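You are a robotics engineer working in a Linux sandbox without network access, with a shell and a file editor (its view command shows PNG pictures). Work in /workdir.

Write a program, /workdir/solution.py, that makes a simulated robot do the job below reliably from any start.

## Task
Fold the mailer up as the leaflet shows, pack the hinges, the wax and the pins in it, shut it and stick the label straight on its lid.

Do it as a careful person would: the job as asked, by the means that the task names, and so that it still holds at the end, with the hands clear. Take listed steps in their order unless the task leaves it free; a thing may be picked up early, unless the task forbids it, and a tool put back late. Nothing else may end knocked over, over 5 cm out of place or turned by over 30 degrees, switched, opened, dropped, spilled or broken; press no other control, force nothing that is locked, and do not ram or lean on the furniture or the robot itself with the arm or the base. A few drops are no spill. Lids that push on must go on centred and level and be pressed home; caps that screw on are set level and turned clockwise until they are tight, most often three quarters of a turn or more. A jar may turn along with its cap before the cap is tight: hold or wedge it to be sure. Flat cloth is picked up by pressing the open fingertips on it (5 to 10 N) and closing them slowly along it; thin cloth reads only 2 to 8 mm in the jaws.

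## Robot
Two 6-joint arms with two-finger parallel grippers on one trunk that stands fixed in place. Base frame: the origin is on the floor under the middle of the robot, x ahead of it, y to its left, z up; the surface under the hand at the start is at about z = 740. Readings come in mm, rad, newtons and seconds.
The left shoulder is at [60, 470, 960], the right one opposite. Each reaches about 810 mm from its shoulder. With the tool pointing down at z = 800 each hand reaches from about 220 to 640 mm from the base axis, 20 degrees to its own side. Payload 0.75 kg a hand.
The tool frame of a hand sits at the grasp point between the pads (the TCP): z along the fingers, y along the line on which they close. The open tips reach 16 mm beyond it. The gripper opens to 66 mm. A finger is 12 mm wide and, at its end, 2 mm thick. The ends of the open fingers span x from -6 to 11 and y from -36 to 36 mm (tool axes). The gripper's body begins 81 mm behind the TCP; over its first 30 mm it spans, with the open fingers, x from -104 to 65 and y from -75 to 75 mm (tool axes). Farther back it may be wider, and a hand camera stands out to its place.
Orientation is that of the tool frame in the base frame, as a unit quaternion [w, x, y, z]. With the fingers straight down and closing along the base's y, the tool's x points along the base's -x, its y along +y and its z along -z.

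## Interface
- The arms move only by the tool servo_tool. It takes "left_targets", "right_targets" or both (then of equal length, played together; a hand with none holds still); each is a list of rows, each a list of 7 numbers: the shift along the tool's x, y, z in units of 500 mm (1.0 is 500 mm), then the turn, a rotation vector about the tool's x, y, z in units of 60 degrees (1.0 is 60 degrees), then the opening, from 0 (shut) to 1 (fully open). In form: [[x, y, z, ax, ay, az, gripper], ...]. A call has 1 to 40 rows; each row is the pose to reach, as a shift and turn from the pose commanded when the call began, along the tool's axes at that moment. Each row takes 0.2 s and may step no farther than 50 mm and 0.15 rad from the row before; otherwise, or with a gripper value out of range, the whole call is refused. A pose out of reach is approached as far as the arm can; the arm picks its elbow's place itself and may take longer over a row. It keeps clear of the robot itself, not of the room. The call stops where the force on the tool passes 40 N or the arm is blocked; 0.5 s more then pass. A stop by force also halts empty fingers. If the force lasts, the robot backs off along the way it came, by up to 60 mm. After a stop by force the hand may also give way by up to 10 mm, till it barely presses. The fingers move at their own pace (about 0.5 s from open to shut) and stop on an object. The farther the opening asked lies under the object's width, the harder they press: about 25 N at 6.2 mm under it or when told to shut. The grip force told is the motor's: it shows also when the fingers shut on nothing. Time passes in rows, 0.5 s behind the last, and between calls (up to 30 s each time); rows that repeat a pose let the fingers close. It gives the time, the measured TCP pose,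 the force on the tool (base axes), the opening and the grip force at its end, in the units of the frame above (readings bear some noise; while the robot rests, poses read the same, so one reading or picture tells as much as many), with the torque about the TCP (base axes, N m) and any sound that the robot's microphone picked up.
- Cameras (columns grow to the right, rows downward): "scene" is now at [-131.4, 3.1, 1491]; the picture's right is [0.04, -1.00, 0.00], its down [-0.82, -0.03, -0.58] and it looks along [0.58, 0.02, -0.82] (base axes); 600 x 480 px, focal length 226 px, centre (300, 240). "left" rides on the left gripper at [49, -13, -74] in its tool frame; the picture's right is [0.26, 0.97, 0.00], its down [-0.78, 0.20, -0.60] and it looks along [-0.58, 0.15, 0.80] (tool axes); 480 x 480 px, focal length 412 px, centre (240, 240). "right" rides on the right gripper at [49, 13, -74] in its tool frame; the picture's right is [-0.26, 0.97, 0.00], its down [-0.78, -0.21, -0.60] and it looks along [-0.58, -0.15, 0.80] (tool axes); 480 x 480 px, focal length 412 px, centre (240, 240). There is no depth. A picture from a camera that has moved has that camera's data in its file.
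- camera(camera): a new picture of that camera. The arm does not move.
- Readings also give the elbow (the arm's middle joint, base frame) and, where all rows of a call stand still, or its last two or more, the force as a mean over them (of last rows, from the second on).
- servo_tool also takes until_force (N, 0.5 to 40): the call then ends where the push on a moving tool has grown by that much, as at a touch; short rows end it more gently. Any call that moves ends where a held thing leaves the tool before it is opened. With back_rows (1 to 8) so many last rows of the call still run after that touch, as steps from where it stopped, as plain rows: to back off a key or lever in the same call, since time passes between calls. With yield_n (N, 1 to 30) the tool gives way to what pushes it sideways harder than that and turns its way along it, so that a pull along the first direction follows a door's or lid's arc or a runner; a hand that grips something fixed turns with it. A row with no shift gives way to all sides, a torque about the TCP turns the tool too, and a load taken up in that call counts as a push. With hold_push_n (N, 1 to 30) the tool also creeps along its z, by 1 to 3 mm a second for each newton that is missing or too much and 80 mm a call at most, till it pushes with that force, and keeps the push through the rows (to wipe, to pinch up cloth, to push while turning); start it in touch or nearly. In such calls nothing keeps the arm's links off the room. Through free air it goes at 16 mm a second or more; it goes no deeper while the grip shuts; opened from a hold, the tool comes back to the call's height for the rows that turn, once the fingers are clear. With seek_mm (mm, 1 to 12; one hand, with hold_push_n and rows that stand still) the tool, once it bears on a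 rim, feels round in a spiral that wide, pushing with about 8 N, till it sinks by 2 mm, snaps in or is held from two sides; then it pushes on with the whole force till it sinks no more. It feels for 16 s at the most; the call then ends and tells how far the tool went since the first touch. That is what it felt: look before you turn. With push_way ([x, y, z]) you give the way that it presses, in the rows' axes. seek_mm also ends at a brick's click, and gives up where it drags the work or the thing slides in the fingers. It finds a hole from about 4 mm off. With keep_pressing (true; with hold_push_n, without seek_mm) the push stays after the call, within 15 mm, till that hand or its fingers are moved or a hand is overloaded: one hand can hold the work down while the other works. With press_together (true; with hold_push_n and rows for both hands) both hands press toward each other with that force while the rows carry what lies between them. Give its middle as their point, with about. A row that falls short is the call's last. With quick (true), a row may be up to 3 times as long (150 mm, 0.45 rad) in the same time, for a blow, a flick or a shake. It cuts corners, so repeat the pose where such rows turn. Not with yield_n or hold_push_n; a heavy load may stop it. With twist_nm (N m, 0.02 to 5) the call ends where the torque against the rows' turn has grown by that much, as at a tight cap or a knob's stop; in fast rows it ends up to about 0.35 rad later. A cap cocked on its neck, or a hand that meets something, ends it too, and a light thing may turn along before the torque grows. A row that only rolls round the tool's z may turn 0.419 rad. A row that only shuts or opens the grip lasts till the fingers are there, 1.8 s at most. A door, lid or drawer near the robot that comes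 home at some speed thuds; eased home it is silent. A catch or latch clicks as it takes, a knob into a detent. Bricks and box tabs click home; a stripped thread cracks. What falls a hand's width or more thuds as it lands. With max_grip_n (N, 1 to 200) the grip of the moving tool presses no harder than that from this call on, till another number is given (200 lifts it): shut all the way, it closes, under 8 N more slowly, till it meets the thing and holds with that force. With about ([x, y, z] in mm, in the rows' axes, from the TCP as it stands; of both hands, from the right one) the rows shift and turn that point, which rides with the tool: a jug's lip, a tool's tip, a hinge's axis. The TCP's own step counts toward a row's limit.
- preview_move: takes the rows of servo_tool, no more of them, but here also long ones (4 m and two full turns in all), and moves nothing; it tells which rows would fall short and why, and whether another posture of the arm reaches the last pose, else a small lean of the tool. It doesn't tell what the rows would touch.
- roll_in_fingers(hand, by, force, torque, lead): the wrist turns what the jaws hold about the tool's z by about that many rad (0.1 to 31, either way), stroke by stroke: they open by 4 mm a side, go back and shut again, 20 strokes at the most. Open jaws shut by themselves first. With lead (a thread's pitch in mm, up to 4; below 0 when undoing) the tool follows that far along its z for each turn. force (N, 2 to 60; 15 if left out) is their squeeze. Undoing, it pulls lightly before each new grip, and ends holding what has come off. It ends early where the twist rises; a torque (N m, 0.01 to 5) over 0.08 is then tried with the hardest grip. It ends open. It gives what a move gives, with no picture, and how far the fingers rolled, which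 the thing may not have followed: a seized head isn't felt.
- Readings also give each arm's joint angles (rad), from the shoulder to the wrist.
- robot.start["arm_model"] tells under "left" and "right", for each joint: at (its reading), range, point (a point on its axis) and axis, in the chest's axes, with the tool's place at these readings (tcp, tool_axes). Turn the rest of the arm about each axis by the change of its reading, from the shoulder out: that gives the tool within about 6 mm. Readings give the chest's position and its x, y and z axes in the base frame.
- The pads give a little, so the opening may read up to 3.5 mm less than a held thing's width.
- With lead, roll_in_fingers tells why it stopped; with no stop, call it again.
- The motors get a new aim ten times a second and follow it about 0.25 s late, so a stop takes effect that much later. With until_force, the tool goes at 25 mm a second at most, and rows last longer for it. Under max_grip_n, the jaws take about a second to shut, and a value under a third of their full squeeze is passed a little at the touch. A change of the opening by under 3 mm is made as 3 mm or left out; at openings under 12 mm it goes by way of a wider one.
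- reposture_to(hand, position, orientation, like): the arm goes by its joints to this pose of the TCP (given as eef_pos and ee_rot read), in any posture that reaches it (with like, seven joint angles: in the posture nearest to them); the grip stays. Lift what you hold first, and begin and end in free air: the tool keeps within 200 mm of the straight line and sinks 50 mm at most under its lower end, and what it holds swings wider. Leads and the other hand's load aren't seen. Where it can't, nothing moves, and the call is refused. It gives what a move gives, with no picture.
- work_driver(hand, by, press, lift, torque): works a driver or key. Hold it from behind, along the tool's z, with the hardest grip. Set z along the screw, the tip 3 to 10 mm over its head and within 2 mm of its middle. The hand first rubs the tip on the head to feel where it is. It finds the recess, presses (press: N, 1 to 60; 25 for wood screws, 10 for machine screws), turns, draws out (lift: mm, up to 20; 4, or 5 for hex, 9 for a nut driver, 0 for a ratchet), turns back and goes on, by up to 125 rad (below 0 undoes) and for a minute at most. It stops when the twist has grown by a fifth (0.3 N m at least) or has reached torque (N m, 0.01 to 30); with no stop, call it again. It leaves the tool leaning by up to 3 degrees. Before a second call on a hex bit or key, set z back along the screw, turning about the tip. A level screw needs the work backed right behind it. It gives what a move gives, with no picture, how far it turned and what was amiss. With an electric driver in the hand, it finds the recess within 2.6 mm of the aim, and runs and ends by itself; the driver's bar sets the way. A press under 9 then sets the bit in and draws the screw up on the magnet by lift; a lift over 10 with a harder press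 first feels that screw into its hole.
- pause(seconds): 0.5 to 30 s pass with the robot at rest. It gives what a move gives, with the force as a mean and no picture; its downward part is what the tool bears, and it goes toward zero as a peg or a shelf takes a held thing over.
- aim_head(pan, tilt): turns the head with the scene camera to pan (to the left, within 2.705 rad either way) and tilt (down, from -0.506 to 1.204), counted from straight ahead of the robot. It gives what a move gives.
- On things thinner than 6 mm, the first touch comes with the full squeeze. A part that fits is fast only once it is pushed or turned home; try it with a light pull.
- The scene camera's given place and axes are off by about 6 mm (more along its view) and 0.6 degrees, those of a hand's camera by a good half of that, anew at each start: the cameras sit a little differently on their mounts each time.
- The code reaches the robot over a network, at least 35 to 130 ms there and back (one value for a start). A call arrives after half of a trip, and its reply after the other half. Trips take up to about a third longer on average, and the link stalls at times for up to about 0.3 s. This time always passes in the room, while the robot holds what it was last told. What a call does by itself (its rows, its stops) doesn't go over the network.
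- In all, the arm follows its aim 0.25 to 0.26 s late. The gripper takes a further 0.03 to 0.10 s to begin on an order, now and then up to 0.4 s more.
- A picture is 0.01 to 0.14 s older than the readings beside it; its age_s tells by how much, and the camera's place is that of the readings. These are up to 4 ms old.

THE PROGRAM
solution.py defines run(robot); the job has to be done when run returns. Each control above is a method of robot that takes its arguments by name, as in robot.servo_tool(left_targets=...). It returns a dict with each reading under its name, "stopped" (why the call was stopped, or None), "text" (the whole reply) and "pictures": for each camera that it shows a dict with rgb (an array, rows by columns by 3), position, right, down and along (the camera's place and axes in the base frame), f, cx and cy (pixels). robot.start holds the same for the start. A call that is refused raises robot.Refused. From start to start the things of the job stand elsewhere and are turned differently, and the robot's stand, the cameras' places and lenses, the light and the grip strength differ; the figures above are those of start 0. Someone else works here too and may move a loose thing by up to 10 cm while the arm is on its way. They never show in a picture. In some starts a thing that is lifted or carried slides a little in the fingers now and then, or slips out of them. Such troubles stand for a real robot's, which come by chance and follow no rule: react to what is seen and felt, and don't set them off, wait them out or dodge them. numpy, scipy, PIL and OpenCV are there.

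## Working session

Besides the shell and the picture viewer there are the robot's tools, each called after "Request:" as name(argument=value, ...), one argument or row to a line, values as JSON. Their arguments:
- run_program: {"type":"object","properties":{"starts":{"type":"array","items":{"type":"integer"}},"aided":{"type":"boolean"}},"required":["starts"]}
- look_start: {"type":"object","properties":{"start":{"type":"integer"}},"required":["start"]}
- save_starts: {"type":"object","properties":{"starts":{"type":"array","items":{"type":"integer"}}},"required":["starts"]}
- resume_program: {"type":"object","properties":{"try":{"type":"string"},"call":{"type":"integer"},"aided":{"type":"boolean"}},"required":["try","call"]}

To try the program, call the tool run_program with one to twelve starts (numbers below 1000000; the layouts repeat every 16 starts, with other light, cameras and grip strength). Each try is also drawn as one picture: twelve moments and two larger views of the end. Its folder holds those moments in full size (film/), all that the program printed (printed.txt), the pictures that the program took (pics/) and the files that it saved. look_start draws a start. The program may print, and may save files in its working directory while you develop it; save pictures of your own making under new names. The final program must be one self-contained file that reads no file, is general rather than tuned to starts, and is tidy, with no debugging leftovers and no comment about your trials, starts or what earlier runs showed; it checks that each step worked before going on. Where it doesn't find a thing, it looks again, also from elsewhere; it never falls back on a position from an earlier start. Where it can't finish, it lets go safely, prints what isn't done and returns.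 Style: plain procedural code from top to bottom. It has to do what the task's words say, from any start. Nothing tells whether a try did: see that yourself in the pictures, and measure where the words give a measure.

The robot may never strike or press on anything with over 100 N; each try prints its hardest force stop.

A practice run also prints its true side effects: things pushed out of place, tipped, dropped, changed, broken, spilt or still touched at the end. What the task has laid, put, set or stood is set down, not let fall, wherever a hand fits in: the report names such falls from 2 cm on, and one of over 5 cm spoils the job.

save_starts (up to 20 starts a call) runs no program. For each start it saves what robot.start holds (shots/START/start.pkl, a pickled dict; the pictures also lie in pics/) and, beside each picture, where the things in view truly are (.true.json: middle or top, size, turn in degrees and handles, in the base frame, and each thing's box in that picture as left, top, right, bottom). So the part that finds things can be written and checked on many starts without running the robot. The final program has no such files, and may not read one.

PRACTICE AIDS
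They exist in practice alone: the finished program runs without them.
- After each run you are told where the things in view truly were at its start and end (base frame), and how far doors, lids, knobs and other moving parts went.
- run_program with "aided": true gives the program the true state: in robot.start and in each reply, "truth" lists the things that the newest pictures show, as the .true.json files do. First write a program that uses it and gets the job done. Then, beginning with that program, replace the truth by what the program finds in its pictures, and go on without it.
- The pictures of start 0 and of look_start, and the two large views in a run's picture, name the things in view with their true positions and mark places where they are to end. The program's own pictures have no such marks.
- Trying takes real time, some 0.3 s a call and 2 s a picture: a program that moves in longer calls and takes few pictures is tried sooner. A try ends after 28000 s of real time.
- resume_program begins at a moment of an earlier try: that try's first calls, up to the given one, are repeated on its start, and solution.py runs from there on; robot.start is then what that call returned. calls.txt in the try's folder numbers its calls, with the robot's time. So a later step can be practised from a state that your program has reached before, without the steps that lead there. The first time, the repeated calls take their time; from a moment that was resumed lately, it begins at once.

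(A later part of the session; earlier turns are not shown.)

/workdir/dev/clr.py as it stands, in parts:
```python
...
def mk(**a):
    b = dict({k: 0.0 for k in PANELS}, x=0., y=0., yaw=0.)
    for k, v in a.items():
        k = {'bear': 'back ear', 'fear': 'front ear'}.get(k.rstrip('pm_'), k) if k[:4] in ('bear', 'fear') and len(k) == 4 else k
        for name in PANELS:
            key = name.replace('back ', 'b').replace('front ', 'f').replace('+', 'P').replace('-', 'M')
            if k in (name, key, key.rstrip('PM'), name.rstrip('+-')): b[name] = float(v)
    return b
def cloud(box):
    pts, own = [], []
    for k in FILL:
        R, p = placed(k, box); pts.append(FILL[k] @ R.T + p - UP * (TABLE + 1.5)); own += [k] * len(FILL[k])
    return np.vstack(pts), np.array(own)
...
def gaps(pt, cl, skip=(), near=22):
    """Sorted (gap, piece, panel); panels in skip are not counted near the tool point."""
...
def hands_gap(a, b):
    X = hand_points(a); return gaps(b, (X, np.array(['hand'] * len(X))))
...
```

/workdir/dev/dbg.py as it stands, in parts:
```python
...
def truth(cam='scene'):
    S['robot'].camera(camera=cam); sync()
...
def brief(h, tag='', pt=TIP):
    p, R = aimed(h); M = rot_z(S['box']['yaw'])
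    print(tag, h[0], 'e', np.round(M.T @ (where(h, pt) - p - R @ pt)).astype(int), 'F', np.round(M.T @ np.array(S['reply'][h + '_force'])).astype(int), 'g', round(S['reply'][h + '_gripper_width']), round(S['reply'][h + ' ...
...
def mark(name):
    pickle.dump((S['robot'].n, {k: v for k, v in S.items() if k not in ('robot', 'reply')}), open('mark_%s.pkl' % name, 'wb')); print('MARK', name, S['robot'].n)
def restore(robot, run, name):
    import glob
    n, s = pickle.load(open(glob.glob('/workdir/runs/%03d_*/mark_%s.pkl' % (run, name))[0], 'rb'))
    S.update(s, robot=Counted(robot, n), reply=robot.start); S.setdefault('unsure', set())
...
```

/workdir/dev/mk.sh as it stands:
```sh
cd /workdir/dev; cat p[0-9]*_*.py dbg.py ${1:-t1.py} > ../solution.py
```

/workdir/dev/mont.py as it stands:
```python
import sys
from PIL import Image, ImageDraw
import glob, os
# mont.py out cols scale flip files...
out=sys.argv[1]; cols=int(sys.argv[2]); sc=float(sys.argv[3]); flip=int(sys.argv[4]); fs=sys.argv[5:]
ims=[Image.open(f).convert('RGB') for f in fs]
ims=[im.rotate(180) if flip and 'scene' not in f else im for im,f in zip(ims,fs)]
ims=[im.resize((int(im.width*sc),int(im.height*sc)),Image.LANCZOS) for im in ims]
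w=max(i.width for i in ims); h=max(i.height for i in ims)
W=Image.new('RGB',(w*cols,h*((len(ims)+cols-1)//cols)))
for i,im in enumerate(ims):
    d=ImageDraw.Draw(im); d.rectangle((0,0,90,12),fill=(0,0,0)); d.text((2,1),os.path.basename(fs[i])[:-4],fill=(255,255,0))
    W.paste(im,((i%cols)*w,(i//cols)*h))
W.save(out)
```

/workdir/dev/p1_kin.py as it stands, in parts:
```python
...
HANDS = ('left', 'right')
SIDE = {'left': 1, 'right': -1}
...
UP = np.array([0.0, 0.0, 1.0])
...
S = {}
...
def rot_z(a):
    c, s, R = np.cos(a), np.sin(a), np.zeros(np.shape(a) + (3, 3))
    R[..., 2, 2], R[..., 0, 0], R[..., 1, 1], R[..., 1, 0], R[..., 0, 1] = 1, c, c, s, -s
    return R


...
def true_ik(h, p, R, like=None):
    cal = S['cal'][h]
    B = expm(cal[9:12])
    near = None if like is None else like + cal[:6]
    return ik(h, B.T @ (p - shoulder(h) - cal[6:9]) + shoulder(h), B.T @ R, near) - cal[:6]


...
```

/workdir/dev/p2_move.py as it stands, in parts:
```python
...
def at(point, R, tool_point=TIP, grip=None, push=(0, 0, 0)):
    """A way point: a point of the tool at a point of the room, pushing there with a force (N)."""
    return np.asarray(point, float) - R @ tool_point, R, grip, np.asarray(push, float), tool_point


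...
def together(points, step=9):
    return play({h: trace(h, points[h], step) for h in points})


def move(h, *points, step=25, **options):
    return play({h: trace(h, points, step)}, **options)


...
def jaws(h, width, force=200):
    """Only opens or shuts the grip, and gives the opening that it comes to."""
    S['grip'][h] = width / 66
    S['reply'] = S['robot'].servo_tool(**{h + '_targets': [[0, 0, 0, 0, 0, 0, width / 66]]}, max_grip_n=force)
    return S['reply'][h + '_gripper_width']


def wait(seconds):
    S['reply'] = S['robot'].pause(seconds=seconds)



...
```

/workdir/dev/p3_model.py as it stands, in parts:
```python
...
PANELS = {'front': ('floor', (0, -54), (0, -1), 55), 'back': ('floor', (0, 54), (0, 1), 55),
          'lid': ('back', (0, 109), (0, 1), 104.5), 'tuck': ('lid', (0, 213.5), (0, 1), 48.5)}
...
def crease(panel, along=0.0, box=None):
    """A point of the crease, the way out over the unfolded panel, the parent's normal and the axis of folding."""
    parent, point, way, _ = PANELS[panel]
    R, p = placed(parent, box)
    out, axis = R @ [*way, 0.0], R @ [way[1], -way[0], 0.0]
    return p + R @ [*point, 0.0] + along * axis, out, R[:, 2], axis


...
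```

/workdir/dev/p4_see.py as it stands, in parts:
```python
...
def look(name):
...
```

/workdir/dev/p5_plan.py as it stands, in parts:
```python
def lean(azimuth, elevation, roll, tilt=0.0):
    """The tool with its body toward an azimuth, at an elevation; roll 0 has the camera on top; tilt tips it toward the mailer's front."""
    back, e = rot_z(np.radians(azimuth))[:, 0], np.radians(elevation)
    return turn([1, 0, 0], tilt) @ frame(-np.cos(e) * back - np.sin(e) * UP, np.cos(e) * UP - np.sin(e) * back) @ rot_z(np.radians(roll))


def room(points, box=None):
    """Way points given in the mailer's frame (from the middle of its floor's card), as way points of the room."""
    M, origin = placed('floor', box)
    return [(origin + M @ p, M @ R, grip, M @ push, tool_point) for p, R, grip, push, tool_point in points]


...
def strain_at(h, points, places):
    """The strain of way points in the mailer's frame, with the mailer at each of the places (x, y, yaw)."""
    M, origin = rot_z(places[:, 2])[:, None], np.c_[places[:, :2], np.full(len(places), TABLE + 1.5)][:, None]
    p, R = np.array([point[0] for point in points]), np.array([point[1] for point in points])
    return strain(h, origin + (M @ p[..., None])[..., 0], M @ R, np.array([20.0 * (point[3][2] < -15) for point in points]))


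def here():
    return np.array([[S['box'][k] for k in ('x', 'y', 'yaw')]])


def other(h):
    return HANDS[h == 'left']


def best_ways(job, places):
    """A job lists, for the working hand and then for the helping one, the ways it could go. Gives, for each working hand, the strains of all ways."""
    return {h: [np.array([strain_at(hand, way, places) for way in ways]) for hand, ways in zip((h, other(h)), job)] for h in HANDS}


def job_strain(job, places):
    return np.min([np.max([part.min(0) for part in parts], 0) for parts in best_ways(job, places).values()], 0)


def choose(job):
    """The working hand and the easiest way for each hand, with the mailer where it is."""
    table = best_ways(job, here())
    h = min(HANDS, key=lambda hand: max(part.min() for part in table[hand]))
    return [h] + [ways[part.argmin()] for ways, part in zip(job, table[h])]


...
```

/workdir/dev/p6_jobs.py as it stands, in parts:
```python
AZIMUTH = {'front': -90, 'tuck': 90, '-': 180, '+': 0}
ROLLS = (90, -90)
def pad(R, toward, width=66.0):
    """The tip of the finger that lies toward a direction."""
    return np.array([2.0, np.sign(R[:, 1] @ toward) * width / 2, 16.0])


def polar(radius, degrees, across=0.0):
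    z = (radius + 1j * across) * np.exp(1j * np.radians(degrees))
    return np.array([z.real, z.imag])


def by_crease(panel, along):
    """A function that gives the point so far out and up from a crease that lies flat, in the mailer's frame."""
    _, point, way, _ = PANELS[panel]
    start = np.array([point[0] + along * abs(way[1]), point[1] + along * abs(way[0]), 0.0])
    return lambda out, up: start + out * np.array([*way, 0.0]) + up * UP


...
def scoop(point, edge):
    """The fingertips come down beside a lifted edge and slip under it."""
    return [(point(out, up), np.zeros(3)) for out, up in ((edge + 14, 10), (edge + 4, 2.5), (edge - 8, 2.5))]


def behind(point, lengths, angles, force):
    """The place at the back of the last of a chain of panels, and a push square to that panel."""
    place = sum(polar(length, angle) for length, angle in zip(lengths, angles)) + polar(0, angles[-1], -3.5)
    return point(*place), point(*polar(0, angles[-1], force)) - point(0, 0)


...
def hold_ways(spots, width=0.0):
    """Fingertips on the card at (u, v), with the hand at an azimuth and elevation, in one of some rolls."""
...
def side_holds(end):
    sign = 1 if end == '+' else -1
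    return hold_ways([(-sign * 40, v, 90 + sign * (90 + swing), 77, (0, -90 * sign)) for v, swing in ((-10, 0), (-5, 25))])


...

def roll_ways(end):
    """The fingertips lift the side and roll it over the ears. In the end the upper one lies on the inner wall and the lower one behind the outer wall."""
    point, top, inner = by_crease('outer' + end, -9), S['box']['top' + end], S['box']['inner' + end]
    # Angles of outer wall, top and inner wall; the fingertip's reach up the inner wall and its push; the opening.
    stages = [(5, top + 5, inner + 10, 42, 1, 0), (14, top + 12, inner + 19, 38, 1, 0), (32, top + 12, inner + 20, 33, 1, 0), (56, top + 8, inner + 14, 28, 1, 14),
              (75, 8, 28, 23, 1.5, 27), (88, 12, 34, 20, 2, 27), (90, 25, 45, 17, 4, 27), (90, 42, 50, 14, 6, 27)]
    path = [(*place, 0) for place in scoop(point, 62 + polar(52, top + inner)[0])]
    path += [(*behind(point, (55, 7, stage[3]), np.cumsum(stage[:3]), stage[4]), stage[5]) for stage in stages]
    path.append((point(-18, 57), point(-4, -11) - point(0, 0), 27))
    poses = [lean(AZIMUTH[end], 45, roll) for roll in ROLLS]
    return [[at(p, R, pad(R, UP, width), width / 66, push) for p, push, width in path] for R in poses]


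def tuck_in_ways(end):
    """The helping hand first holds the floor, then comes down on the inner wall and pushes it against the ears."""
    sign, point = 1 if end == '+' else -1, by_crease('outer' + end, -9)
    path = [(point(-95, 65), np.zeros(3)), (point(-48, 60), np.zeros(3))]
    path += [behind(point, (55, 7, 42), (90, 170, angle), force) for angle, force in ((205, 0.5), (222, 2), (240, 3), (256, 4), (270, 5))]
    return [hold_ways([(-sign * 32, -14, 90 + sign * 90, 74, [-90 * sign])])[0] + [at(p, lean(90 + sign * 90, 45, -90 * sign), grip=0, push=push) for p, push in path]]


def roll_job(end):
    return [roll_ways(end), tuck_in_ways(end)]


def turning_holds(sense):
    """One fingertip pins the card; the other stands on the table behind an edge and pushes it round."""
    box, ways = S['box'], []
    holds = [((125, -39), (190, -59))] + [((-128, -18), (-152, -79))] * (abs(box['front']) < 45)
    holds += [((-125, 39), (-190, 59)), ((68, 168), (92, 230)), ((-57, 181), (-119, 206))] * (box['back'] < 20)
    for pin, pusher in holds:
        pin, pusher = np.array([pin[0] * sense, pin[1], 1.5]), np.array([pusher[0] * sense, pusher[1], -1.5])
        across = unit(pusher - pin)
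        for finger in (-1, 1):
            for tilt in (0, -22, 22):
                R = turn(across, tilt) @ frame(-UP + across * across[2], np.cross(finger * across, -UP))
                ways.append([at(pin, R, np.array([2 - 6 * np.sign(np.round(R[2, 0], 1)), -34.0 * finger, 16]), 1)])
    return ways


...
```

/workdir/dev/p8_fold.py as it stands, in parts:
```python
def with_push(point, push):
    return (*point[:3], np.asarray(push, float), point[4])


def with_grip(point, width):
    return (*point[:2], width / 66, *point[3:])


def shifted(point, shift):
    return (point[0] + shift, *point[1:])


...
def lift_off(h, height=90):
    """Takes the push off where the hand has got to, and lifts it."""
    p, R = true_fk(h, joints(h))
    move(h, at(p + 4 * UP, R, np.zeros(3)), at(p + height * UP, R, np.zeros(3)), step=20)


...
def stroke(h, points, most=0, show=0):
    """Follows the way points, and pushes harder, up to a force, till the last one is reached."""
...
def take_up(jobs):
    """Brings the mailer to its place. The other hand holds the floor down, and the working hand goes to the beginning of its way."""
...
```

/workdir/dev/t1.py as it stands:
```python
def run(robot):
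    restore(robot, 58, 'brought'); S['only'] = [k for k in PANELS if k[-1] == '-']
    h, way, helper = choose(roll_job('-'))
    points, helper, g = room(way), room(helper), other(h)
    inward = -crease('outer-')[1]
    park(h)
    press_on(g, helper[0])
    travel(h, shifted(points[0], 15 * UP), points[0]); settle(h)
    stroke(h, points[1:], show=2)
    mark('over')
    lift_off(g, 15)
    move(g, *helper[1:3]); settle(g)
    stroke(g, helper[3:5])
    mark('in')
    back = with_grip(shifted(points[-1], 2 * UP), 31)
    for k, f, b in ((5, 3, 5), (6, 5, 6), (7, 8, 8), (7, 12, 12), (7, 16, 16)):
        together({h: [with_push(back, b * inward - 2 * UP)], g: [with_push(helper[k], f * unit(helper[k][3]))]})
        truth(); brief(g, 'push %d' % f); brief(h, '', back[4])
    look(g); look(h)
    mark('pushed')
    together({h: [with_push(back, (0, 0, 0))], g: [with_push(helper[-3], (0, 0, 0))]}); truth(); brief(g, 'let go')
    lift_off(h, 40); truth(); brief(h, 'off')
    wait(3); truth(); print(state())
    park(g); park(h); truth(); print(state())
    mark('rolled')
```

Request:
resume_program(
  try="058_start7",
  call=440,
  aided=true,
)

```text
start 7: the program ran to its end; ended at 1157 s after 40 calls; force stops 0; side effects: parcel left dust is still touched; picture: runs/060_start7/film.png
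truly, at the start (base frame, mm): mailer middle [365.0, 29.0, 741.0], turned -107.0 degrees; hinges middle [320.0, 397.0, 753.0], turned -41.0 degrees; mailer inside top [369.0, 28.0, 743.0], turned -107.0 degrees; wax middle [482.0, 465.0, 750.0], turned -83.0 degrees; pins middle [619.0, 186.0, 752.0], turned 80.0 degrees; label middle [417.0, -301.0, 815.0], turned -75.0 degrees; mailer left inner wall middle [420.0, 207.0, 741.0], turned to 0.0 degrees (shut 90.0, open 0.0); mailer left wall top middle [411.0, 179.0, 741.0], turned to 0.0 degrees (shut 90.0, open 0.0); mailer left front ear middle [324.0, 166.0, 741.0], turned to -0.0 degrees (shut 90.0, open 0.0); mailer left outer wall middle [402.0, 149.0, 741.0], turned to -0.0 degrees (shut 90.0, open 0.0); mailer right front ear middle [253.0, -61.0, 741.0], turned to -0.0 degrees (shut 90.0, open 0.0); mailer right outer wall middle [327.0, -92.0, 741.0], turned to -0.0 degrees (shut 90.0, open 0.0); mailer front wall middle [287.0, 53.0, 741.0], turned to 0.0 degrees (shut 90.0, open 0.0); mailer right wall top middle [318.0, -121.0, 741.0], turned to 0.0 degrees (shut 90.0, open 0.0); mailer left back ear middle [477.0, 118.0, 741.0], turned to 0.0 degrees (shut 90.0, open 0.0); mailer right inner wall middle [309.0, -150.0, 741.0], turned to 0.0 degrees (shut 90.0, open 0.0)
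truly, at the end (base frame, mm): mailer middle [435.0, 133.0, 755.0], turned 89.0 degrees; hinges middle [519.0, 587.0, 753.0], turned 0.0 degrees; mailer inside top [431.0, 133.0, 755.0], turned 89.0 degrees; wax middle [397.0, 573.0, 750.0], turned -1.0 degrees; pins middle [400.0, 488.0, 752.0], turned 180.0 degrees; label middle [418.0, -300.0, 815.0], turned -75.0 degrees; mailer left inner wall middle [430.0, -53.0, 761.0], turned to 15.5 degrees (shut 90.0, open 0.0); mailer left lid wing middle [309.0, 27.0, 815.0], turned to -1.5 degrees (shut 90.0, open 0.0); mailer left back ear middle [391.0, 36.0, 775.0], turned to 82.9 degrees (shut 90.0, open 0.0); mailer left outer wall middle [433.0, 7.0, 754.0], turned to 1.2 degrees (shut 90.0, open 0.0); mailer back wall middle [370.0, 134.0, 768.0], turned to 76.7 degrees (shut 90.0, open 0.0); mailer lid middle [312.0, 134.0, 817.0], turned to -36.8 degrees (shut 90.0, open 0.0); mailer tuck flap middle [249.0, 135.0, 859.0], turned to 20.5 degrees (shut 90.0, open 0.0); mailer front wall middle [485.0, 132.0, 793.0], turned to 83.9 degrees (shut 90.0, open 0.0); label feeder middle [464.0, -288.0, 777.0], turned -75.0 degrees; mailer right lid wing middle [313.0, 241.0, 818.0], turned to 0.1 degrees (shut 90.0, open 0.0)
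truly, parts that move: mailer left inner wall turns from 90 (shut) to 0 (open) degrees: 0 at the start, 0 to 15.5 on the way, 15.5 at the end; mailer left wall top turns from 90 (shut) to 0 (open) degrees: 0 at the start, 0 to 0.3 on the way, 0.3 at the end; mailer left front ear turns from 90 (shut) to 0 (open) degrees: -0 at the start, -0 to 81.9 on the way, 81.9 at the end; mailer left outer wall turns from 90 (shut) to 0 (open) degrees: -0 at the start, -0 to 1.4 on the way, 1.2 at the end; mailer right front ear turns from 90 (shut) to 0 (open) degrees: -0 at the start, -7.2 to -0 on the way, -7.2 at the end; mailer right outer wall turns from 90 (shut) to 0 (open) degrees: -0 at the start, -0 to -0 on the way, 0 at the end; mailer front wall turns from 90 (shut) to 0 (open) degrees: 0 at the start, 0 to 83.9 on the way, 83.9 at the end; mailer right wall top turns from 90 (shut) to 0 (open) degrees: 0 at the start, 0 to 0.4 on the way, 0.4 at the end
F [3 4 0] g 31 0 (436 133 89 t7) fear-:82 bear-:83 inner-:16
STOP None ['left hand out of reach, approached as far as the arm can: row 1 (row 1: the arm would meet the other arm; short by 8.0 mm and 0.017 rad)', 'right hand out of reach, approached as far as the arm can: row 1 (row 1: joint 2 at its end (1 is at the shoulder); short by 6.0 mm and 0.017 rad)']
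push 8 r e [0 0 0] F [-8  5  1] g 0 26 (436 133 89 t5) fear-:82 bear-:83 inner-:16
 l e [0 0 0] F [6 5 0] g 31 0 (436 133 89 t5) fear-:82 bear-:83 inner-:16
STOP None ['left hand out of reach, approached as far as the arm can: row 1 (row 1: the arm would meet the other arm; short by 8.0 mm and 0.017 rad)', 'right hand out of reach, approached as far as the arm can: row 1 (row 1: joint 2 at its end (1 is at the shoulder); short by 5.0 mm and 0.017 rad)']
push 12 r e [0 0 0] F [-7  4  1] g 0 26 (436 133 89 t6) fear-:82 bear-:83 inner-:16
 l e [0 0 0] F [-2 -2  2] g 31 0 (436 133 89 t6) fear-:82 bear-:83 inner-:16
STOP None ['left hand out of reach, approached as far as the arm can: row 1 (row 1: the arm would meet the other arm; short by 10.0 mm and 0.035 rad)', 'right hand out of reach, approached as far as the arm can: row 1 (row 1: joint 2 at its end (1 is at the shoulder); short by 6.0 mm and 0.017 rad)']
push 16 r e [0 0 0] F [ 6 -3  0] g 0 26 (436 133 89 t7) fear-:82 bear-:83 inner-:16
 l e [0 0 0] F [-3 -2  2] g 31 0 (436 133 89 t7) fear-:82 bear-:83 inner-:16
MARK pushed 468
STOP None ['left hand out of reach, approached as far as the arm can: row 1 (row 1: the arm would meet the other arm; short by 10.0 mm and 0.035 rad)', 'right hand out of reach, approached as far as the arm can: row 1 (row 1: joint 2 at its end (1 is at the shoulder); short by 5.0 mm and 0.017 rad)']
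let go r e [0 0 0] F [-5  3  1] g 0 26 (436 133 89 t7) fear-?82 bear-:83 inner-:16
STOP None ['left hand out of reach, approached as far as the arm can: row 2 (row 2: joint 5 at its end (1 is at the shoulder); short by 18.0 mm and 0.0 rad)']
off l e [0 0 0] F [-4 -3  0] g 31 0 (436 133 89 t7) fear-?82 bear-:83 inner-:16
(436 133 89 t7) fear-?82 bear-:83 inner-:16
STOP None ['right hand out of reach, approached as far as the arm can: row 1 (row 1: the arm would meet the other arm; short by 33.0 mm and 0.017 rad)']
sync right [0. 0. 0. 0. 0. 0.]
sync right [ 0.  -0.   1.3 -0.  -0.7  0.2]
sync left [-1.7 -2.1  0.6  1.2  0.  -1.4]
sync left [ 0.1 -0.2  0.6  0.  -0.1  0.3]
(435 133 89 t12) fear-?82 bear-:83 inner-:16
MARK rolled 480
```

```bash
cd /workdir; python - <<'E'
s=open('dev/p5_plan.py').read()
old=s[s.index('def best_ways'):s.index('def job_strain')]
new='''def best_ways(job, places):
    """A job lists, for the working hand and then for the helping one, the ways it could go. Gives, for each working hand, the strains of all ways."""
    wrists = [np.mean([p - 200 * R[:, 2] for way in ways for p, R, *_ in way], 0) for ways in job]
    apart = (rot_z(places[:, 2]) @ (wrists[0] - wrists[-1]))[:, 1]
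    return {h: [np.array([strain_at(hand, way, places) for way in ways]) + 9 * (apart * SIDE[h] < -90) for hand, ways in zip((h, other(h)), job)] for h in HANDS}


'''
s=s.replace(old,new)
open('dev/p5_plan.py','w').write(s)
E
sh dev/mk.sh; cat > dev/c5.py <<'E'
exec(open('/workdir/dev/clr.py').read())
n, s = pickle.load(open('/workdir/runs/058_start7/mark_brought.pkl', 'rb')); S.update(s)
print({h: [x.ravel().round(2).tolist() for x in v] for h, v in best_ways(roll_job('-'), here()).items()})
for w in roll_ways('-'):
    print([np.round(np.degrees(true_ik('right', *p[:2]))).astype(int).tolist() for p in room(w)[::4]])
    print([round(float(strain_at('right', [p], here())[0]), 2) for p in w])
E
python dev/c5.py
```

```text
{'left': [[18.0, 18.0], [14.33]], 'right': [[9.0, 9.0], [0.23]]}
[[30, 45, 94, 73, 42, 151], [34, 43, 88, 66, 42, 164], [42, 49, 71, 55, 42, -176]]
[0.67, 9.0, 0.73, 0.87, 1.03, 1.21, 1.36, 1.44, 1.33, 1.32, 1.34, 1.36]
[[29, 45, 93, 72, 42, -29], [34, 43, 87, 65, 42, -15], [41, 49, 70, 55, 43, 4]]
[0.14, 9.0, 0.17, 0.15, 0.14, 0.12, 0.11, 0.19, 0.37, 0.42, 0.43, 0.43]
```

```bash
cd /workdir; sed -i "s/poses = \[lean(AZIMUTH\[end\], 45, roll) for roll in ROLLS\]/poses = [lean(AZIMUTH[end], 48, roll) for roll in ROLLS]/; s/, 27)/, 26)/g" dev/p6_jobs.py; sed -i "s/2 \* UP), 31)/2 * UP), 30)/; s/    points, helper, g = room/    assert h == 'right' and job_strain(roll_job('-'), here())[0] < 1\n    points, helper, g = room/" dev/t1.py; sh dev/mk.sh; python dev/c5.py | head -1
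```

```text
{'left': [[13.59, 13.62], [14.33]], 'right': [[9.0, 0.5], [0.23]]}
```

Request:
resume_program(
  try="058_start7",
  call=440,
  aided=true,
)

```text
start 7: the program crashed; ended at 1138 s after 37 calls; force stops 0; side effects: parcel left side is still touched; parcel left inner is still touched; parcel front is still touched; picture: runs/061_start7/film.png
truly, at the start (base frame, mm): mailer middle [365.0, 29.0, 741.0], turned -107.0 degrees; hinges middle [320.0, 397.0, 753.0], turned -41.0 degrees; mailer inside top [369.0, 28.0, 743.0], turned -107.0 degrees; wax middle [482.0, 465.0, 750.0], turned -83.0 degrees; pins middle [619.0, 186.0, 752.0], turned 80.0 degrees; label middle [417.0, -301.0, 815.0], turned -75.0 degrees; mailer left inner wall middle [420.0, 207.0, 741.0], turned to 0.0 degrees (shut 90.0, open 0.0); mailer left wall top middle [411.0, 179.0, 741.0], turned to 0.0 degrees (shut 90.0, open 0.0); mailer left front ear middle [324.0, 166.0, 741.0], turned to -0.0 degrees (shut 90.0, open 0.0); mailer left outer wall middle [402.0, 149.0, 741.0], turned to -0.0 degrees (shut 90.0, open 0.0); mailer right front ear middle [253.0, -61.0, 741.0], turned to -0.0 degrees (shut 90.0, open 0.0); mailer right outer wall middle [327.0, -92.0, 741.0], turned to -0.0 degrees (shut 90.0, open 0.0); mailer front wall middle [287.0, 53.0, 741.0], turned to 0.0 degrees (shut 90.0, open 0.0); mailer right wall top middle [318.0, -121.0, 741.0], turned to 0.0 degrees (shut 90.0, open 0.0); mailer left back ear middle [477.0, 118.0, 741.0], turned to 0.0 degrees (shut 90.0, open 0.0); mailer right inner wall middle [309.0, -150.0, 741.0], turned to 0.0 degrees (shut 90.0, open 0.0)
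truly, at the end (base frame, mm): mailer middle [459.0, 136.0, 769.0], turned 41.0 degrees; hinges middle [519.0, 587.0, 753.0], turned 0.0 degrees; wax middle [397.0, 573.0, 750.0], turned -1.0 degrees; pins middle [400.0, 488.0, 752.0], turned 180.0 degrees; label middle [418.0, -300.0, 815.0], turned -75.0 degrees; mailer left wall top middle [379.0, 69.0, 807.0], turned to 57.2 degrees (shut 90.0, open 0.0); mailer left inner wall middle [387.0, 74.0, 783.0], turned to 118.8 degrees (shut 90.0, open 0.0); mailer left outer wall middle [382.0, 70.0, 778.0], turned to 90.3 degrees (shut 90.0, open 0.0); mailer front wall middle [492.0, 90.0, 798.0], turned to 82.3 degrees (shut 90.0, open 0.0); mailer left lid wing middle [299.0, 134.0, 834.0], turned to -0.0 degrees (shut 90.0, open 0.0); mailer back wall middle [416.0, 178.0, 793.0], turned to 80.8 degrees (shut 90.0, open 0.0); mailer lid middle [378.0, 203.0, 854.0], turned to -36.1 degrees (shut 90.0, open 0.0); mailer right front ear middle [581.0, 165.0, 819.0], turned to -7.2 degrees (shut 90.0, open 0.0); mailer tuck flap middle [337.0, 234.0, 909.0], turned to 20.5 degrees (shut 90.0, open 0.0); mailer right outer wall middle [552.0, 218.0, 793.0], turned to 0.2 degrees (shut 90.0, open 0.0); mailer right lid wing middle [456.0, 273.0, 875.0], turned to 0.1 degrees (shut 90.0, open 0.0)
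truly, parts that move: mailer left inner wall turns from 90 (shut) to 0 (open) degrees: 0 at the start, 0 to 131.5 on the way, 118.8 at the end; mailer left wall top turns from 90 (shut) to 0 (open) degrees: 0 at the start, 0 to 59.2 on the way, 57.2 at the end; mailer left front ear turns from 90 (shut) to 0 (open) degrees: -0 at the start, -0 to 103.6 on the way, 90 at the end; mailer left outer wall turns from 90 (shut) to 0 (open) degrees: -0 at the start, -0 to 91.8 on the way, 90.3 at the end; mailer right front ear turns from 90 (shut) to 0 (open) degrees: -0 at the start, -7.2 to -0 on the way, -7.2 at the end; mailer right outer wall turns from 90 (shut) to 0 (open) degrees: -0 at the start, -0 to 0.2 on the way, 0.2 at the end; mailer front wall turns from 90 (shut) to 0 (open) degrees: 0 at the start, 0 to 83.9 on the way, 82.3 at the end; mailer right wall top turns from 90 (shut) to 0 (open) degrees: 0 at the start, 0 to 0.4 on the way, 0.4 at the end
er-:125
MARK over 455
end 2.0 N l e [-4  6 -1] F [3 5 3] g 0 23 (440 133 90 t0) fear-:90 bear-:90 outer-:90 top-:17 inner-:130
MARK in 462
push 3 l e [-2  3 -1] F [6 5 4] g 0 23 (443 134 88 t0) fear-:90 bear-:90 outer-:90 top-:19 inner-:131
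 r e [  5  18 -16] F [ 2 -6 -5] g 30 2 (443 134 88 t0) fear-:90 bear-:90 outer-:90 top-:19 inner-:131
push 5 l e [ 1 -1  3] F [10  4  6] g 0 23 (447 131 88 t0) fear-:90 bear-:90 outer-:90 top-:29 inner-:129
 r e [  2  13 -15] F [-1 -5 -6] g 31 4 (447 131 88 t0) fear-:90 bear-:90 outer-:90 top-:29 inner-:129
push 8 l e [-8 -5 10] F [ 6 -2  4] g 0 23 (477 126 45 t10) fear-:90 bear-:90 outer-:90 top-:48 inner-:124
 r e [ 28  50 -12] F [-3  5  0] g 32 9 (477 126 45 t10) fear-:90 bear-:90 outer-:90 top-:48 inner-:124
push 12 l e [-14  -2  13] F [11 -4  4] g 0 23 (479 126 43 t11) fear-:90 bear-:90 outer-:90 top-:53 inner-:123
 r e [ 31  53 -11] F [-7  2  0] g 31 8 (479 126 43 t11) fear-:90 bear-:90 outer-:90 top-:53 inner-:123
STOP None ['left hand out of reach, approached as far as the arm can: row 1 (row 1: the arm would meet the other arm; short by 10.0 mm and 0.017 rad)']
push 16 l e [0 0 0] F [18 -2  6] g 0 23 (479 126 42 t11) fear-:90 bear-:90 outer-:90 top-:56 inner-:122
 r e [0 0 0] F [-13   0  -5] g 32 10 (479 126 42 t11) fear-:90 bear-:90 outer-:90 top-:56 inner-:122
MARK pushed 474
let go l e [-24  10  12] F [ -5 -15   0] g 0 22 (470 137 42 t14) fear-?90 bear-?90 outer-:90 top-:59 inner-:120
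STOP stopped in row 6 (right hand): the arm was blocked; the commanded pose is now the measured one []
Traceback (most recent call last):
  File "solution.py", line 1191, in run
    lift_off(h, 40); truth(); brief(h, 'off')
    ~~~~~~~~^^^^^^^
  File "solution.py", line 917, in lift_off
    move(h, at(p + 4 * UP, R, np.zeros(3)), at(p + height * UP, R, np.zeros(3)), step=20)
    ~~~~^^^^^^^^^^^^^^^^^^^^^^^^^^^^^^^^^^^^^^^^^^^^^^^^^^^^^^^^^^^^^^^^^^^^^^^^^^^^^^^^^
  File "solution.py", line 233, in move
    return play({h: trace(h, points, step)}, **options)
  File "solution.py", line 212, in play
    return halted(rows, reply)
  File "solution.py", line 224, in halted
    raise Bumped(reply['stopped'])
<run_path>.Bumped: stopped in row 6 (right hand): the arm was blocked; the commanded pose is now the measured one
```

```bash
cd /workdir; head -4 runs/061_start7/printed.txt; ls runs/061_start7/pics | grep -v scene; python dev/mont.py m.png 2 1.2 0 $(ls runs/061_start7/pics/*_left.png runs/061_start7/pics/*_right.png | tail -2)
```

```text
0 r e [ 1  6 -6] F [-1  1  7] g 26 2 (440 133 90 t0) fear-:91 bear-:90 outer-:90 top-:21 inner-:91
1 r e [  1  12 -15] F [ 3 -3  6] g 27 3 (440 133 90 t0) fear-:90 bear-:89 outer-:89 top-:17 inner-:124
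end 11.7 N r e [  1  12 -15] F [ 3 -3  6] g 27 3 (440 133 90 t0) fear-:90 bear-:89 outer-:89 top-:17 inner-:125
MARK over 455
502_left.json
502_left.png
535_left.json
535_left.png
536_right.json
536_right.png
```

View /workdir/m.png

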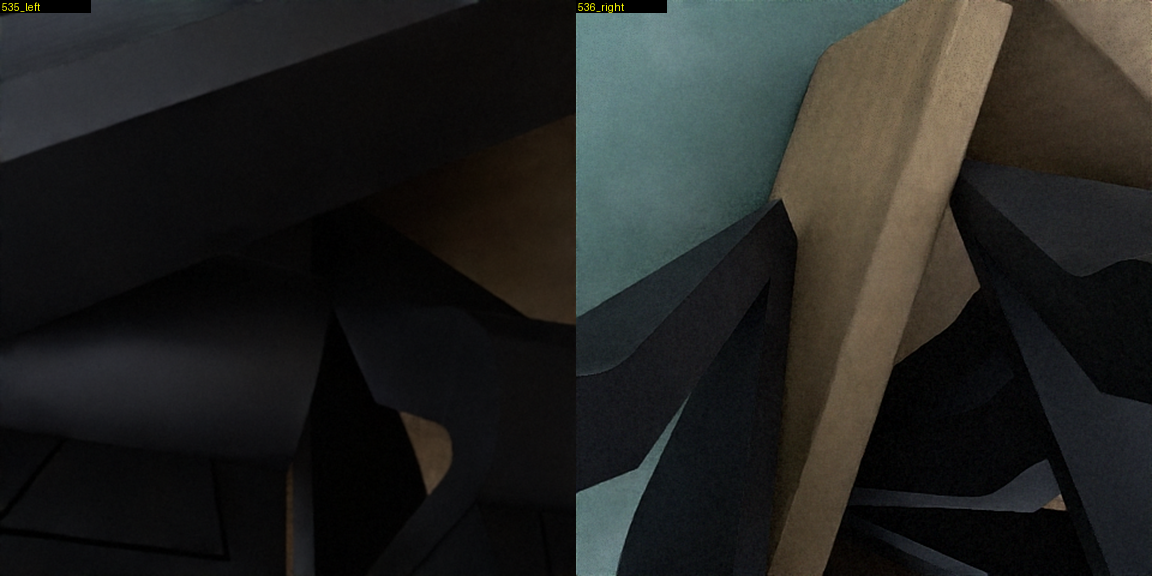

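```bash
cd /workdir; python - <<'E'
s=open('dev/p6_jobs.py').read()
a=s.index('def roll_ways'); b=s.index('def turning_holds')
s=s[:a]+'''def roll_ways(end):
    """The shut fingertips roll the side over the ears and press its ridge flat. Then the open jaws go astride it and pinch both walls together."""
    point, top, inner = by_crease('outer' + end, 0), S['box']['top' + end], S['box']['inner' + end]
    # Angles of outer wall, top and inner wall; the fingertip's reach up the inner wall and its push; the hand's elevation.
    stages = [(5, top + 5, inner + 10, 42, 1, 48), (14, top + 12, inner + 19, 38, 1, 48), (32, top + 12, inner + 20, 33, 1, 46), (56, top + 8, inner + 14, 28, 1, 42),
              (75, 8, 28, 23, 1.5, 40), (88, 12, 34, 20, 2, 40), (90, 25, 45, 18, 4, 40), (90, 42, 52, 16, 6, 40)]
    path = [(*place, 48, 0) for place in scoop(point, 62 + polar(52, top + inner)[0])]
    path += [(*behind(point, (55, 7, stage[3]), np.cumsum(stage[:3]), stage[4]), stage[5], 0) for stage in stages]
    path.append((point(-20, 55), point(-3.5, -11) - point(0, 0), 38, 0))
    path += [(point(*place), np.zeros(3), elevation, 0) for place, elevation in (((-12, 75), 40), ((22, 92), 45), ((42, 92), 50))]
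    path += [(*behind(point, (55, 7, 36), np.cumsum(stage[:3]), stage[3]), stage[4], 54) for stage in ((48, 45, 28, 0, 50), (68, 48, 32, 1, 50), (84, 52, 36, 2, 52))]
    for top, inner, elevation in ((58, 45, 60), (65, 62, 72), (70, 80, 83), (72, 92, 88)):
        tip = sum(polar(*link) for link in ((55, 90), (7, 90 + top), (36, 90 + top + inner))) + polar(0, 90 + top + inner, -1.5)
        path.append((point(*tip), point(-4, -2) - point(0, 0), elevation, (1.5 - tip[0]) / np.sin(np.radians(elevation))))
    path.append((point(-8.5, 21), point(-5, 0) - point(0, 0), 90, 10))
    inward = point(-1, 1) - point(0, 0)
    poses = [[lean(AZIMUTH[end], elevation, roll) for _, _, elevation, _ in path] for roll in ROLLS]
    return [[at(p, R, pad(R, inward, width), width / 66, push) for (p, push, _, width), R in zip(path, turns)] for turns in poses]


def roll_job(end):
    return [roll_ways(end), side_holds(end)]


'''+s[b:]
open('dev/p6_jobs.py','w').write(s)
E
cat > dev/t1.py <<'E'
def run(robot):
    restore(robot, 58, 'brought'); S['only'] = [k for k in PANELS if k[-1] == '-']
    assert job_strain(roll_job('-'), here())[0] < 0.93
    h, points, holder = take_up([roll_job('-')])
    inward = -crease('outer-')[1]
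    stroke(h, points[1:12])
    move(h, with_push(points[11], -20 * UP + 5 * inward), step=5); truth(); brief(h, 'press')
    wait(4); truth(); brief(h, 'waited')
    move(h, *points[12:15], step=20); truth(); brief(h, 'back')
    wait(2); truth(); brief(h, 'waited')
    mark('creased')
    stroke(h, points[15:], show=6)
    print(jaws(h, 0, 15)); truth(); brief(h, 'squeezed')
    mark('squeezed')
    move(h, with_push(with_grip(points[-1], 0), -12 * UP + 3 * inward), step=5); truth(); brief(h, 'down')
    look(h)
    jaws(h, 30); truth(); brief(h, 'open')
    lift_off(h, 70); truth(); brief(h, 'off')
    mark('rolled')
E
sh dev/mk.sh; cat > dev/c5.py <<'E'
exec(open('/workdir/dev/clr.py').read())
n, s = pickle.load(open('/workdir/runs/058_start7/mark_brought.pkl', 'rb')); S.update(s)
print({h: [x.ravel().round(2).tolist() for x in v] for h, v in best_ways(roll_job('-'), here()).items()})
b0 = mk(front=84, back=84, lid=-36, tuck=20, fear=90, bear=90, outerM=90, topM=60, innerM=70, outerP=90, topP=90, innerP=90); cl = cloud(b0)
h, way, hold = choose(roll_job('-'))
for k, p in enumerate(way):
    print(k, np.round(p[0] + p[1] @ p[4]), round(p[2] * 66), [x for x in gaps(p, cl) if x[2] not in ('inner-', 'top-', 'outer-') and not (x[1][0] == 'f' and 'ear-' in x[2])][:2], hands_gap(p, hold[0])[0], round(float(strain_at(h, [p], here())[0]), 2))
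E
python dev/c5.py
```

```text
{'left': [[13.52, 13.55], [13.37, 13.41, 13.42, 13.46]], 'right': [[9.0, 1.8], [0.09, 0.09, 0.0, 0.0]]}
0 [-224.    0.   10.] 0 [(29, 'rail', 'table'), (63, 'cam', 'table')] (89, 'rail', 'table') 0.2
1 [-214.    0.    2.] 0 [(22, 'rail', 'table'), (55, 'cam', 'table')] (89, 'rail', 'table') 0.22
2 [-202.    0.    2.] 0 [(22, 'rail', 'table'), (55, 'cam', 'table')] (89, 'rail', 'table') 0.23
3 [-196.    0.   28.] 0 [(47, 'rail', 'table'), (74, 'cam', 'wing-')] (89, 'rail', 'table') 0.2
4 [-179.    0.   48.] 0 [(67, 'rail', 'table'), (68, 'cam', 'wing-')] (89, 'rail', 'table') 0.18
5 [-159.    0.   66.] 0 [(70, 'cam', 'wing-'), (80, 'rail', 'wing-')] (89, 'rail', 'table') 0.16
6 [-133.    0.   80.] 0 [(64, 'cam', 'wing-'), (76, 'rail', 'wing-')] (89, 'rail', 'table') 0.14
7 [-108.    0.   83.] 0 [(50, 'cam', 'wing-'), (67, 'rail', 'wing-')] (81, 'cam', 'hand') 0.15
8 [-87.   0.  79.] 0 [(39, 'cam', 'wing-'), (58, 'rail', 'wing-')] (62, 'cam', 'hand') 0.25
9 [-79.   0.  71.] 0 [(33, 'cam', 'wing-'), (53, 'cam', 'lid')] (53, 'cam', 'hand') 0.32
10 [-77.   0.  63.] 0 [(29, 'cam', 'wing-'), (49, 'cam', 'lid')] (50, 'cam', 'hand') 0.34
11 [-78.   0.  55.] 0 [(27, 'cam', 'wing-'), (48, 'cam', 'lid')] (56, 'cam', 'hand') 0.31
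12 [-86.   0.  75.] 0 [(38, 'cam', 'wing-'), (57, 'rail', 'wing-')] (60, 'cam', 'hand') 0.27
13 [-120.    0.   92.] 0 [(62, 'cam', 'wing-'), (75, 'cam', 'tuck')] (89, 'rail', 'table') 0.11
14 [-140.    0.   92.] 0 [(74, 'cam', 'wing-'), (77, 'cam', 'tuck')] (89, 'rail', 'table') 0.07
15 [-119.    0.   81.] 54 [(53, 'cam', 'wing-'), (68, 'cam', 'lid')] (89, 'rail', 'table') 0.14
16 [-87.   0.  79.] 54 [(41, 'cam', 'wing-'), (57, 'cam', 'lid')] (61, 'cam', 'hand') 0.31
17 [-64.   0.  68.] 54 [(30, 'cam', 'wing-'), (44, 'cam', 'lid')] (42, 'cam', 'hand') 0.56
18 [-57.   0.  52.] 49 [(25, 'cam', 'wing-'), (35, 'cam', 'lid')] (35, 'cam', 'hand') 0.84
19 [-62.   0.  37.] 39 [(24, 'cam', 'wing-'), (30, 'cam', 'lid')] (26, 'cam', 'hand') 1.2
20 [-72.   0.  27.] 28 [(25, 'cam', 'wing-'), (27, 'cam', 'lid')] (13, 'cam', 'hand') 1.57
21 [-80.   0.  23.] 20 [(25, 'cam', 'wing-'), (26, 'cam', 'lid')] (7, 'cam', 'hand') 1.77
22 [-90.   0.  21.] 10 [(25, 'cam', 'lid'), (25, 'cam', 'wing-')] (8, 'cam', 'hand') 1.8
```

```bash
cd /workdir; cat > dev/c5.py <<'E'
exec(open('/workdir/dev/clr.py').read())
n, s = pickle.load(open('/workdir/runs/056_start7/mark_square.pkl', 'rb')); S.update(s); print(n, here())
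print({h: [x.ravel().round(2).tolist() for x in v] for h, v in best_ways(roll_job('-'), here()).items()})
b0 = mk(front=84, back=84, lid=-36, tuck=20, fear=90, bear=90, outerM=90, topM=60, innerM=70, outerP=90, topP=90, innerP=90); cl = cloud(b0)
W = roll_ways('-')
for u in (40, 52, 60):
  for v, swing, el in ((-10, 0, 77), (-10, 0, 70), (-10, 0, 62), (-5, 25, 70), (-15, -25, 70)):
    for roll in (0, 90, -90):
        hold = hold_ways([(u, v, -swing, el, [roll])])[0][0]
        g = [x for x in gaps(hold, cl) if x[2] not in ('floor', 'table')][0]
        hg = [hands_gap(w[-1], hold)[0][0] for w in W]
        if g[0] > 5 and max(hg) > 12: print(u, v, swing, el, roll, g, hg)
E
python dev/c5.py
```

```text
421 [[346.6  54.9  -1.8]]
{'left': [[0.12, 9.0], [0.96, 0.14, 1.08, 0.16]], 'right': [[16.2, 16.19], [9.7, 9.7, 9.54, 9.65]]}
40 -10 0 77 0 (12, 'rail', 'lid') [15, 15]
40 -10 0 70 0 (7, 'f+1', 'top+') [26, 26]
52 -10 0 77 0 (6, 'f+1', 'top+') [26, 26]
```

```bash
cd /workdir; sed -i "s/restore(robot, 58, 'brought')/restore(robot, 56, 'square')/" dev/t1.py; sed -i "s/path.append((point(-8.5, 21), point(-5, 0) - point(0, 0), 90, 10))/path.append((point(-8.5, 21), point(-5, 0) - point(0, 0), 88, 10))/; s/(72, 92, 88))/(72, 92, 87))/" dev/p6_jobs.py; sh dev/mk.sh
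```

```text
(no output)
```

Request:
resume_program(
  try="056_start7",
  call=421,
  aided=true,
)

```text
start 7: the program crashed; ended at 1096 s after 27 calls; force stops 1, the hardest at 42 N; side effects: parcel left inner is still touched; picture: runs/062_start7/film.png
truly, at the start (base frame, mm): mailer middle [365.0, 29.0, 741.0], turned -107.0 degrees; hinges middle [320.0, 397.0, 753.0], turned -41.0 degrees; mailer inside top [369.0, 28.0, 743.0], turned -107.0 degrees; wax middle [482.0, 465.0, 750.0], turned -83.0 degrees; pins middle [619.0, 186.0, 752.0], turned 80.0 degrees; label middle [417.0, -301.0, 815.0], turned -75.0 degrees; mailer left inner wall middle [420.0, 207.0, 741.0], turned to 0.0 degrees (shut 90.0, open 0.0); mailer left wall top middle [411.0, 179.0, 741.0], turned to 0.0 degrees (shut 90.0, open 0.0); mailer left front ear middle [324.0, 166.0, 741.0], turned to -0.0 degrees (shut 90.0, open 0.0); mailer left outer wall middle [402.0, 149.0, 741.0], turned to -0.0 degrees (shut 90.0, open 0.0); mailer right front ear middle [253.0, -61.0, 741.0], turned to -0.0 degrees (shut 90.0, open 0.0); mailer right outer wall middle [327.0, -92.0, 741.0], turned to -0.0 degrees (shut 90.0, open 0.0); mailer front wall middle [287.0, 53.0, 741.0], turned to 0.0 degrees (shut 90.0, open 0.0); mailer right wall top middle [318.0, -121.0, 741.0], turned to 0.0 degrees (shut 90.0, open 0.0); mailer left back ear middle [477.0, 118.0, 741.0], turned to 0.0 degrees (shut 90.0, open 0.0); mailer right inner wall middle [309.0, -150.0, 741.0], turned to 0.0 degrees (shut 90.0, open 0.0)
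truly, at the end (base frame, mm): mailer middle [351.0, 46.0, 741.0], turned -110.0 degrees; hinges middle [519.0, 587.0, 753.0], turned 0.0 degrees; mailer inside top [355.0, 44.0, 743.0], turned -110.0 degrees; wax middle [397.0, 573.0, 750.0], turned -1.0 degrees; pins middle [400.0, 488.0, 752.0], turned 180.0 degrees; label middle [418.0, -300.0, 815.0], turned -75.0 degrees; mailer left inner wall middle [389.0, 150.0, 794.0], turned to 66.5 degrees (shut 90.0, open 0.0); mailer left outer wall middle [392.0, 157.0, 761.0], turned to 44.0 degrees (shut 90.0, open 0.0); mailer left back ear middle [415.0, 124.0, 770.0], turned to 89.0 degrees (shut 90.0, open 0.0); mailer left front ear middle [353.0, 146.0, 770.0], turned to 91.1 degrees (shut 90.0, open 0.0); mailer front wall middle [298.0, 65.0, 769.0], turned to 84.7 degrees (shut 90.0, open 0.0); mailer back wall middle [405.0, 26.0, 769.0], turned to 83.9 degrees (shut 90.0, open 0.0); mailer right outer wall middle [308.0, -73.0, 742.0], turned to 0.1 degrees (shut 90.0, open 0.0); mailer right front ear middle [255.0, -45.0, 767.0], turned to -7.2 degrees (shut 90.0, open 0.0); mailer left lid wing middle [478.0, 113.0, 836.0], turned to -0.0 degrees (shut 90.0, open 0.0); mailer right back ear middle [374.0, -87.0, 766.0], turned to -24.3 degrees (shut 90.0, open 0.0)
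truly, parts that move: mailer left inner wall turns from 90 (shut) to 0 (open) degrees: 0 at the start, 0 to 93.4 on the way, 66.5 at the end; mailer left wall top turns from 90 (shut) to 0 (open) degrees: 0 at the start, 0 to 16.1 on the way, 16.1 at the end; mailer left front ear turns from 90 (shut) to 0 (open) degrees: -0 at the start, -0 to 91.5 on the way, 91.1 at the end; mailer left outer wall turns from 90 (shut) to 0 (open) degrees: -0 at the start, -0 to 89.8 on the way, 44 at the end; mailer right front ear turns from 90 (shut) to 0 (open) degrees: -0 at the start, -7.2 to -0 on the way, -7.2 at the end; mailer right outer wall turns from 90 (shut) to 0 (open) degrees: -0 at the start, -0 to 0.1 on the way, 0.1 at the end; mailer front wall turns from 90 (shut) to 0 (open) degrees: 0 at the start, 0 to 84.9 on the way, 84.7 at the end; mailer right wall top turns from 90 (shut) to 0 (open) degrees: 0 at the start, 0 to 0.4 on the way, 0.4 at the end
end 11.5 N l e [ 2 -3  2] F [ 0  4 23] g 0 25 (346 54 -106 t0) fear-:90 bear-:90 outer-:90 top-?16 inner-:93
press l e [ 0 -5 -4] F [ 1  9 27] g 0 26 (346 54 -106 t0) fear-:88 bear-:89 outer-:82 top-?16 inner-:46
waited l e [ 1 -6 -4] F [ 2  9 28] g 0 26 (346 54 -105 t0) fear-:88 bear-:88 outer-:82 top-?16 inner-:42
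back l e [ 1 -2  1] F [ 0  0 -4] g 0 26 (345 54 -105 t0) fear-:87 bear-:87 outer-:46 top-?16 inner-:49
waited l e [ 0 -1  2] F [ 0  2 -3] g 0 26 (345 54 -105 t0) fear-:87 bear-:87 outer-:46 top-?16 inner-:49
MARK creased 442
0 l e [-30  13  -1] F [-18 -12  16] g 55 2 (349 50 -108 t0) fear-:87 bear-:87 outer-:41 top-?16 inner-:60
1 l e [-38  20   4] F [-25 -11  18] g 52 6 (351 47 -109 t0) fear-:87 bear-:87 outer-:36 top-?16 inner-:66
STOP stopped in row 3 (left hand): the force on the tool passed its limit at 42 N (the readings are from after the stop); the commanded pose is now the measured one []
Traceback (most recent call last):
  File "solution.py", line 1179, in run
    stroke(h, points[15:], show=6)
    ~~~~~~^^^^^^^^^^^^^^^^^^^^^^^^
  File "solution.py", line 1003, in stroke
    move(h, p, step=9); truth(); brief(h, k, p[4])
    ~~~~^^^^^^^^^^^^^^
  File "solution.py", line 233, in move
    return play({h: trace(h, points, step)}, **options)
  File "solution.py", line 212, in play
    return halted(rows, reply)
  File "solution.py", line 224, in halted
    raise Bumped(reply['stopped'])
<run_path>.Bumped: stopped in row 3 (left hand): the force on the tool passed its limit at 42 N (the readings are from after the stop); the commanded pose is now the measured one
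```

```bash
cd /workdir; python - <<'E'
s=open('dev/p6_jobs.py').read()
s=s.replace("(((-12, 75), 40), ((22, 92), 45), ((42, 92), 50))]","(((-12, 75), 40), ((22, 92), 45), ((55, 92), 45))]")
s=s.replace("stage[4], 54) for stage in ((48, 45, 28, 0, 50), (68, 48, 32, 1, 50), (84, 52, 36, 2, 52))]","*stage[4:]) for stage in ((28, 45, 45, 0, 45, 66), (46, 45, 47, 0.5, 45, 66), (68, 47, 47, 1.5, 50, 66), (84, 52, 48, 2, 56, 62))]")
s=s.replace("((58, 45, 60), (65, 62, 72), (70, 80, 83), (72, 92, 87))","((60, 55, 66), (66, 66, 75), (70, 80, 83), (72, 92, 87))")
open('dev/p6_jobs.py','w').write(s)
E
cat > dev/t1.py <<'E'
def run(robot):
    restore(robot, 62, 'creased'); S['only'] = [k for k in PANELS if k[-1] == '-']
    h = 'left'; points = room(roll_ways('-')[0])
    inward = -crease('outer-')[1]
    move(h, with_grip(points[14], 0), shifted(points[15], 25 * UP), points[15]); truth(); brief(h, 'ready', points[15][4])
    stroke(h, points[16:], show=7)
    print(jaws(h, 0, 15)); truth(); brief(h, 'squeezed'); look(h)
    mark('squeezed')
    move(h, with_push(with_grip(points[-1], 0), -15 * UP + 3 * inward), step=5); truth(); brief(h, 'down')
    look(h)
    jaws(h, 30); truth(); brief(h, 'open')
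    lift_off(h, 70); truth(); brief(h, 'off')
    mark('rolled')
E
sh dev/mk.sh
```

```text
(no output)
```

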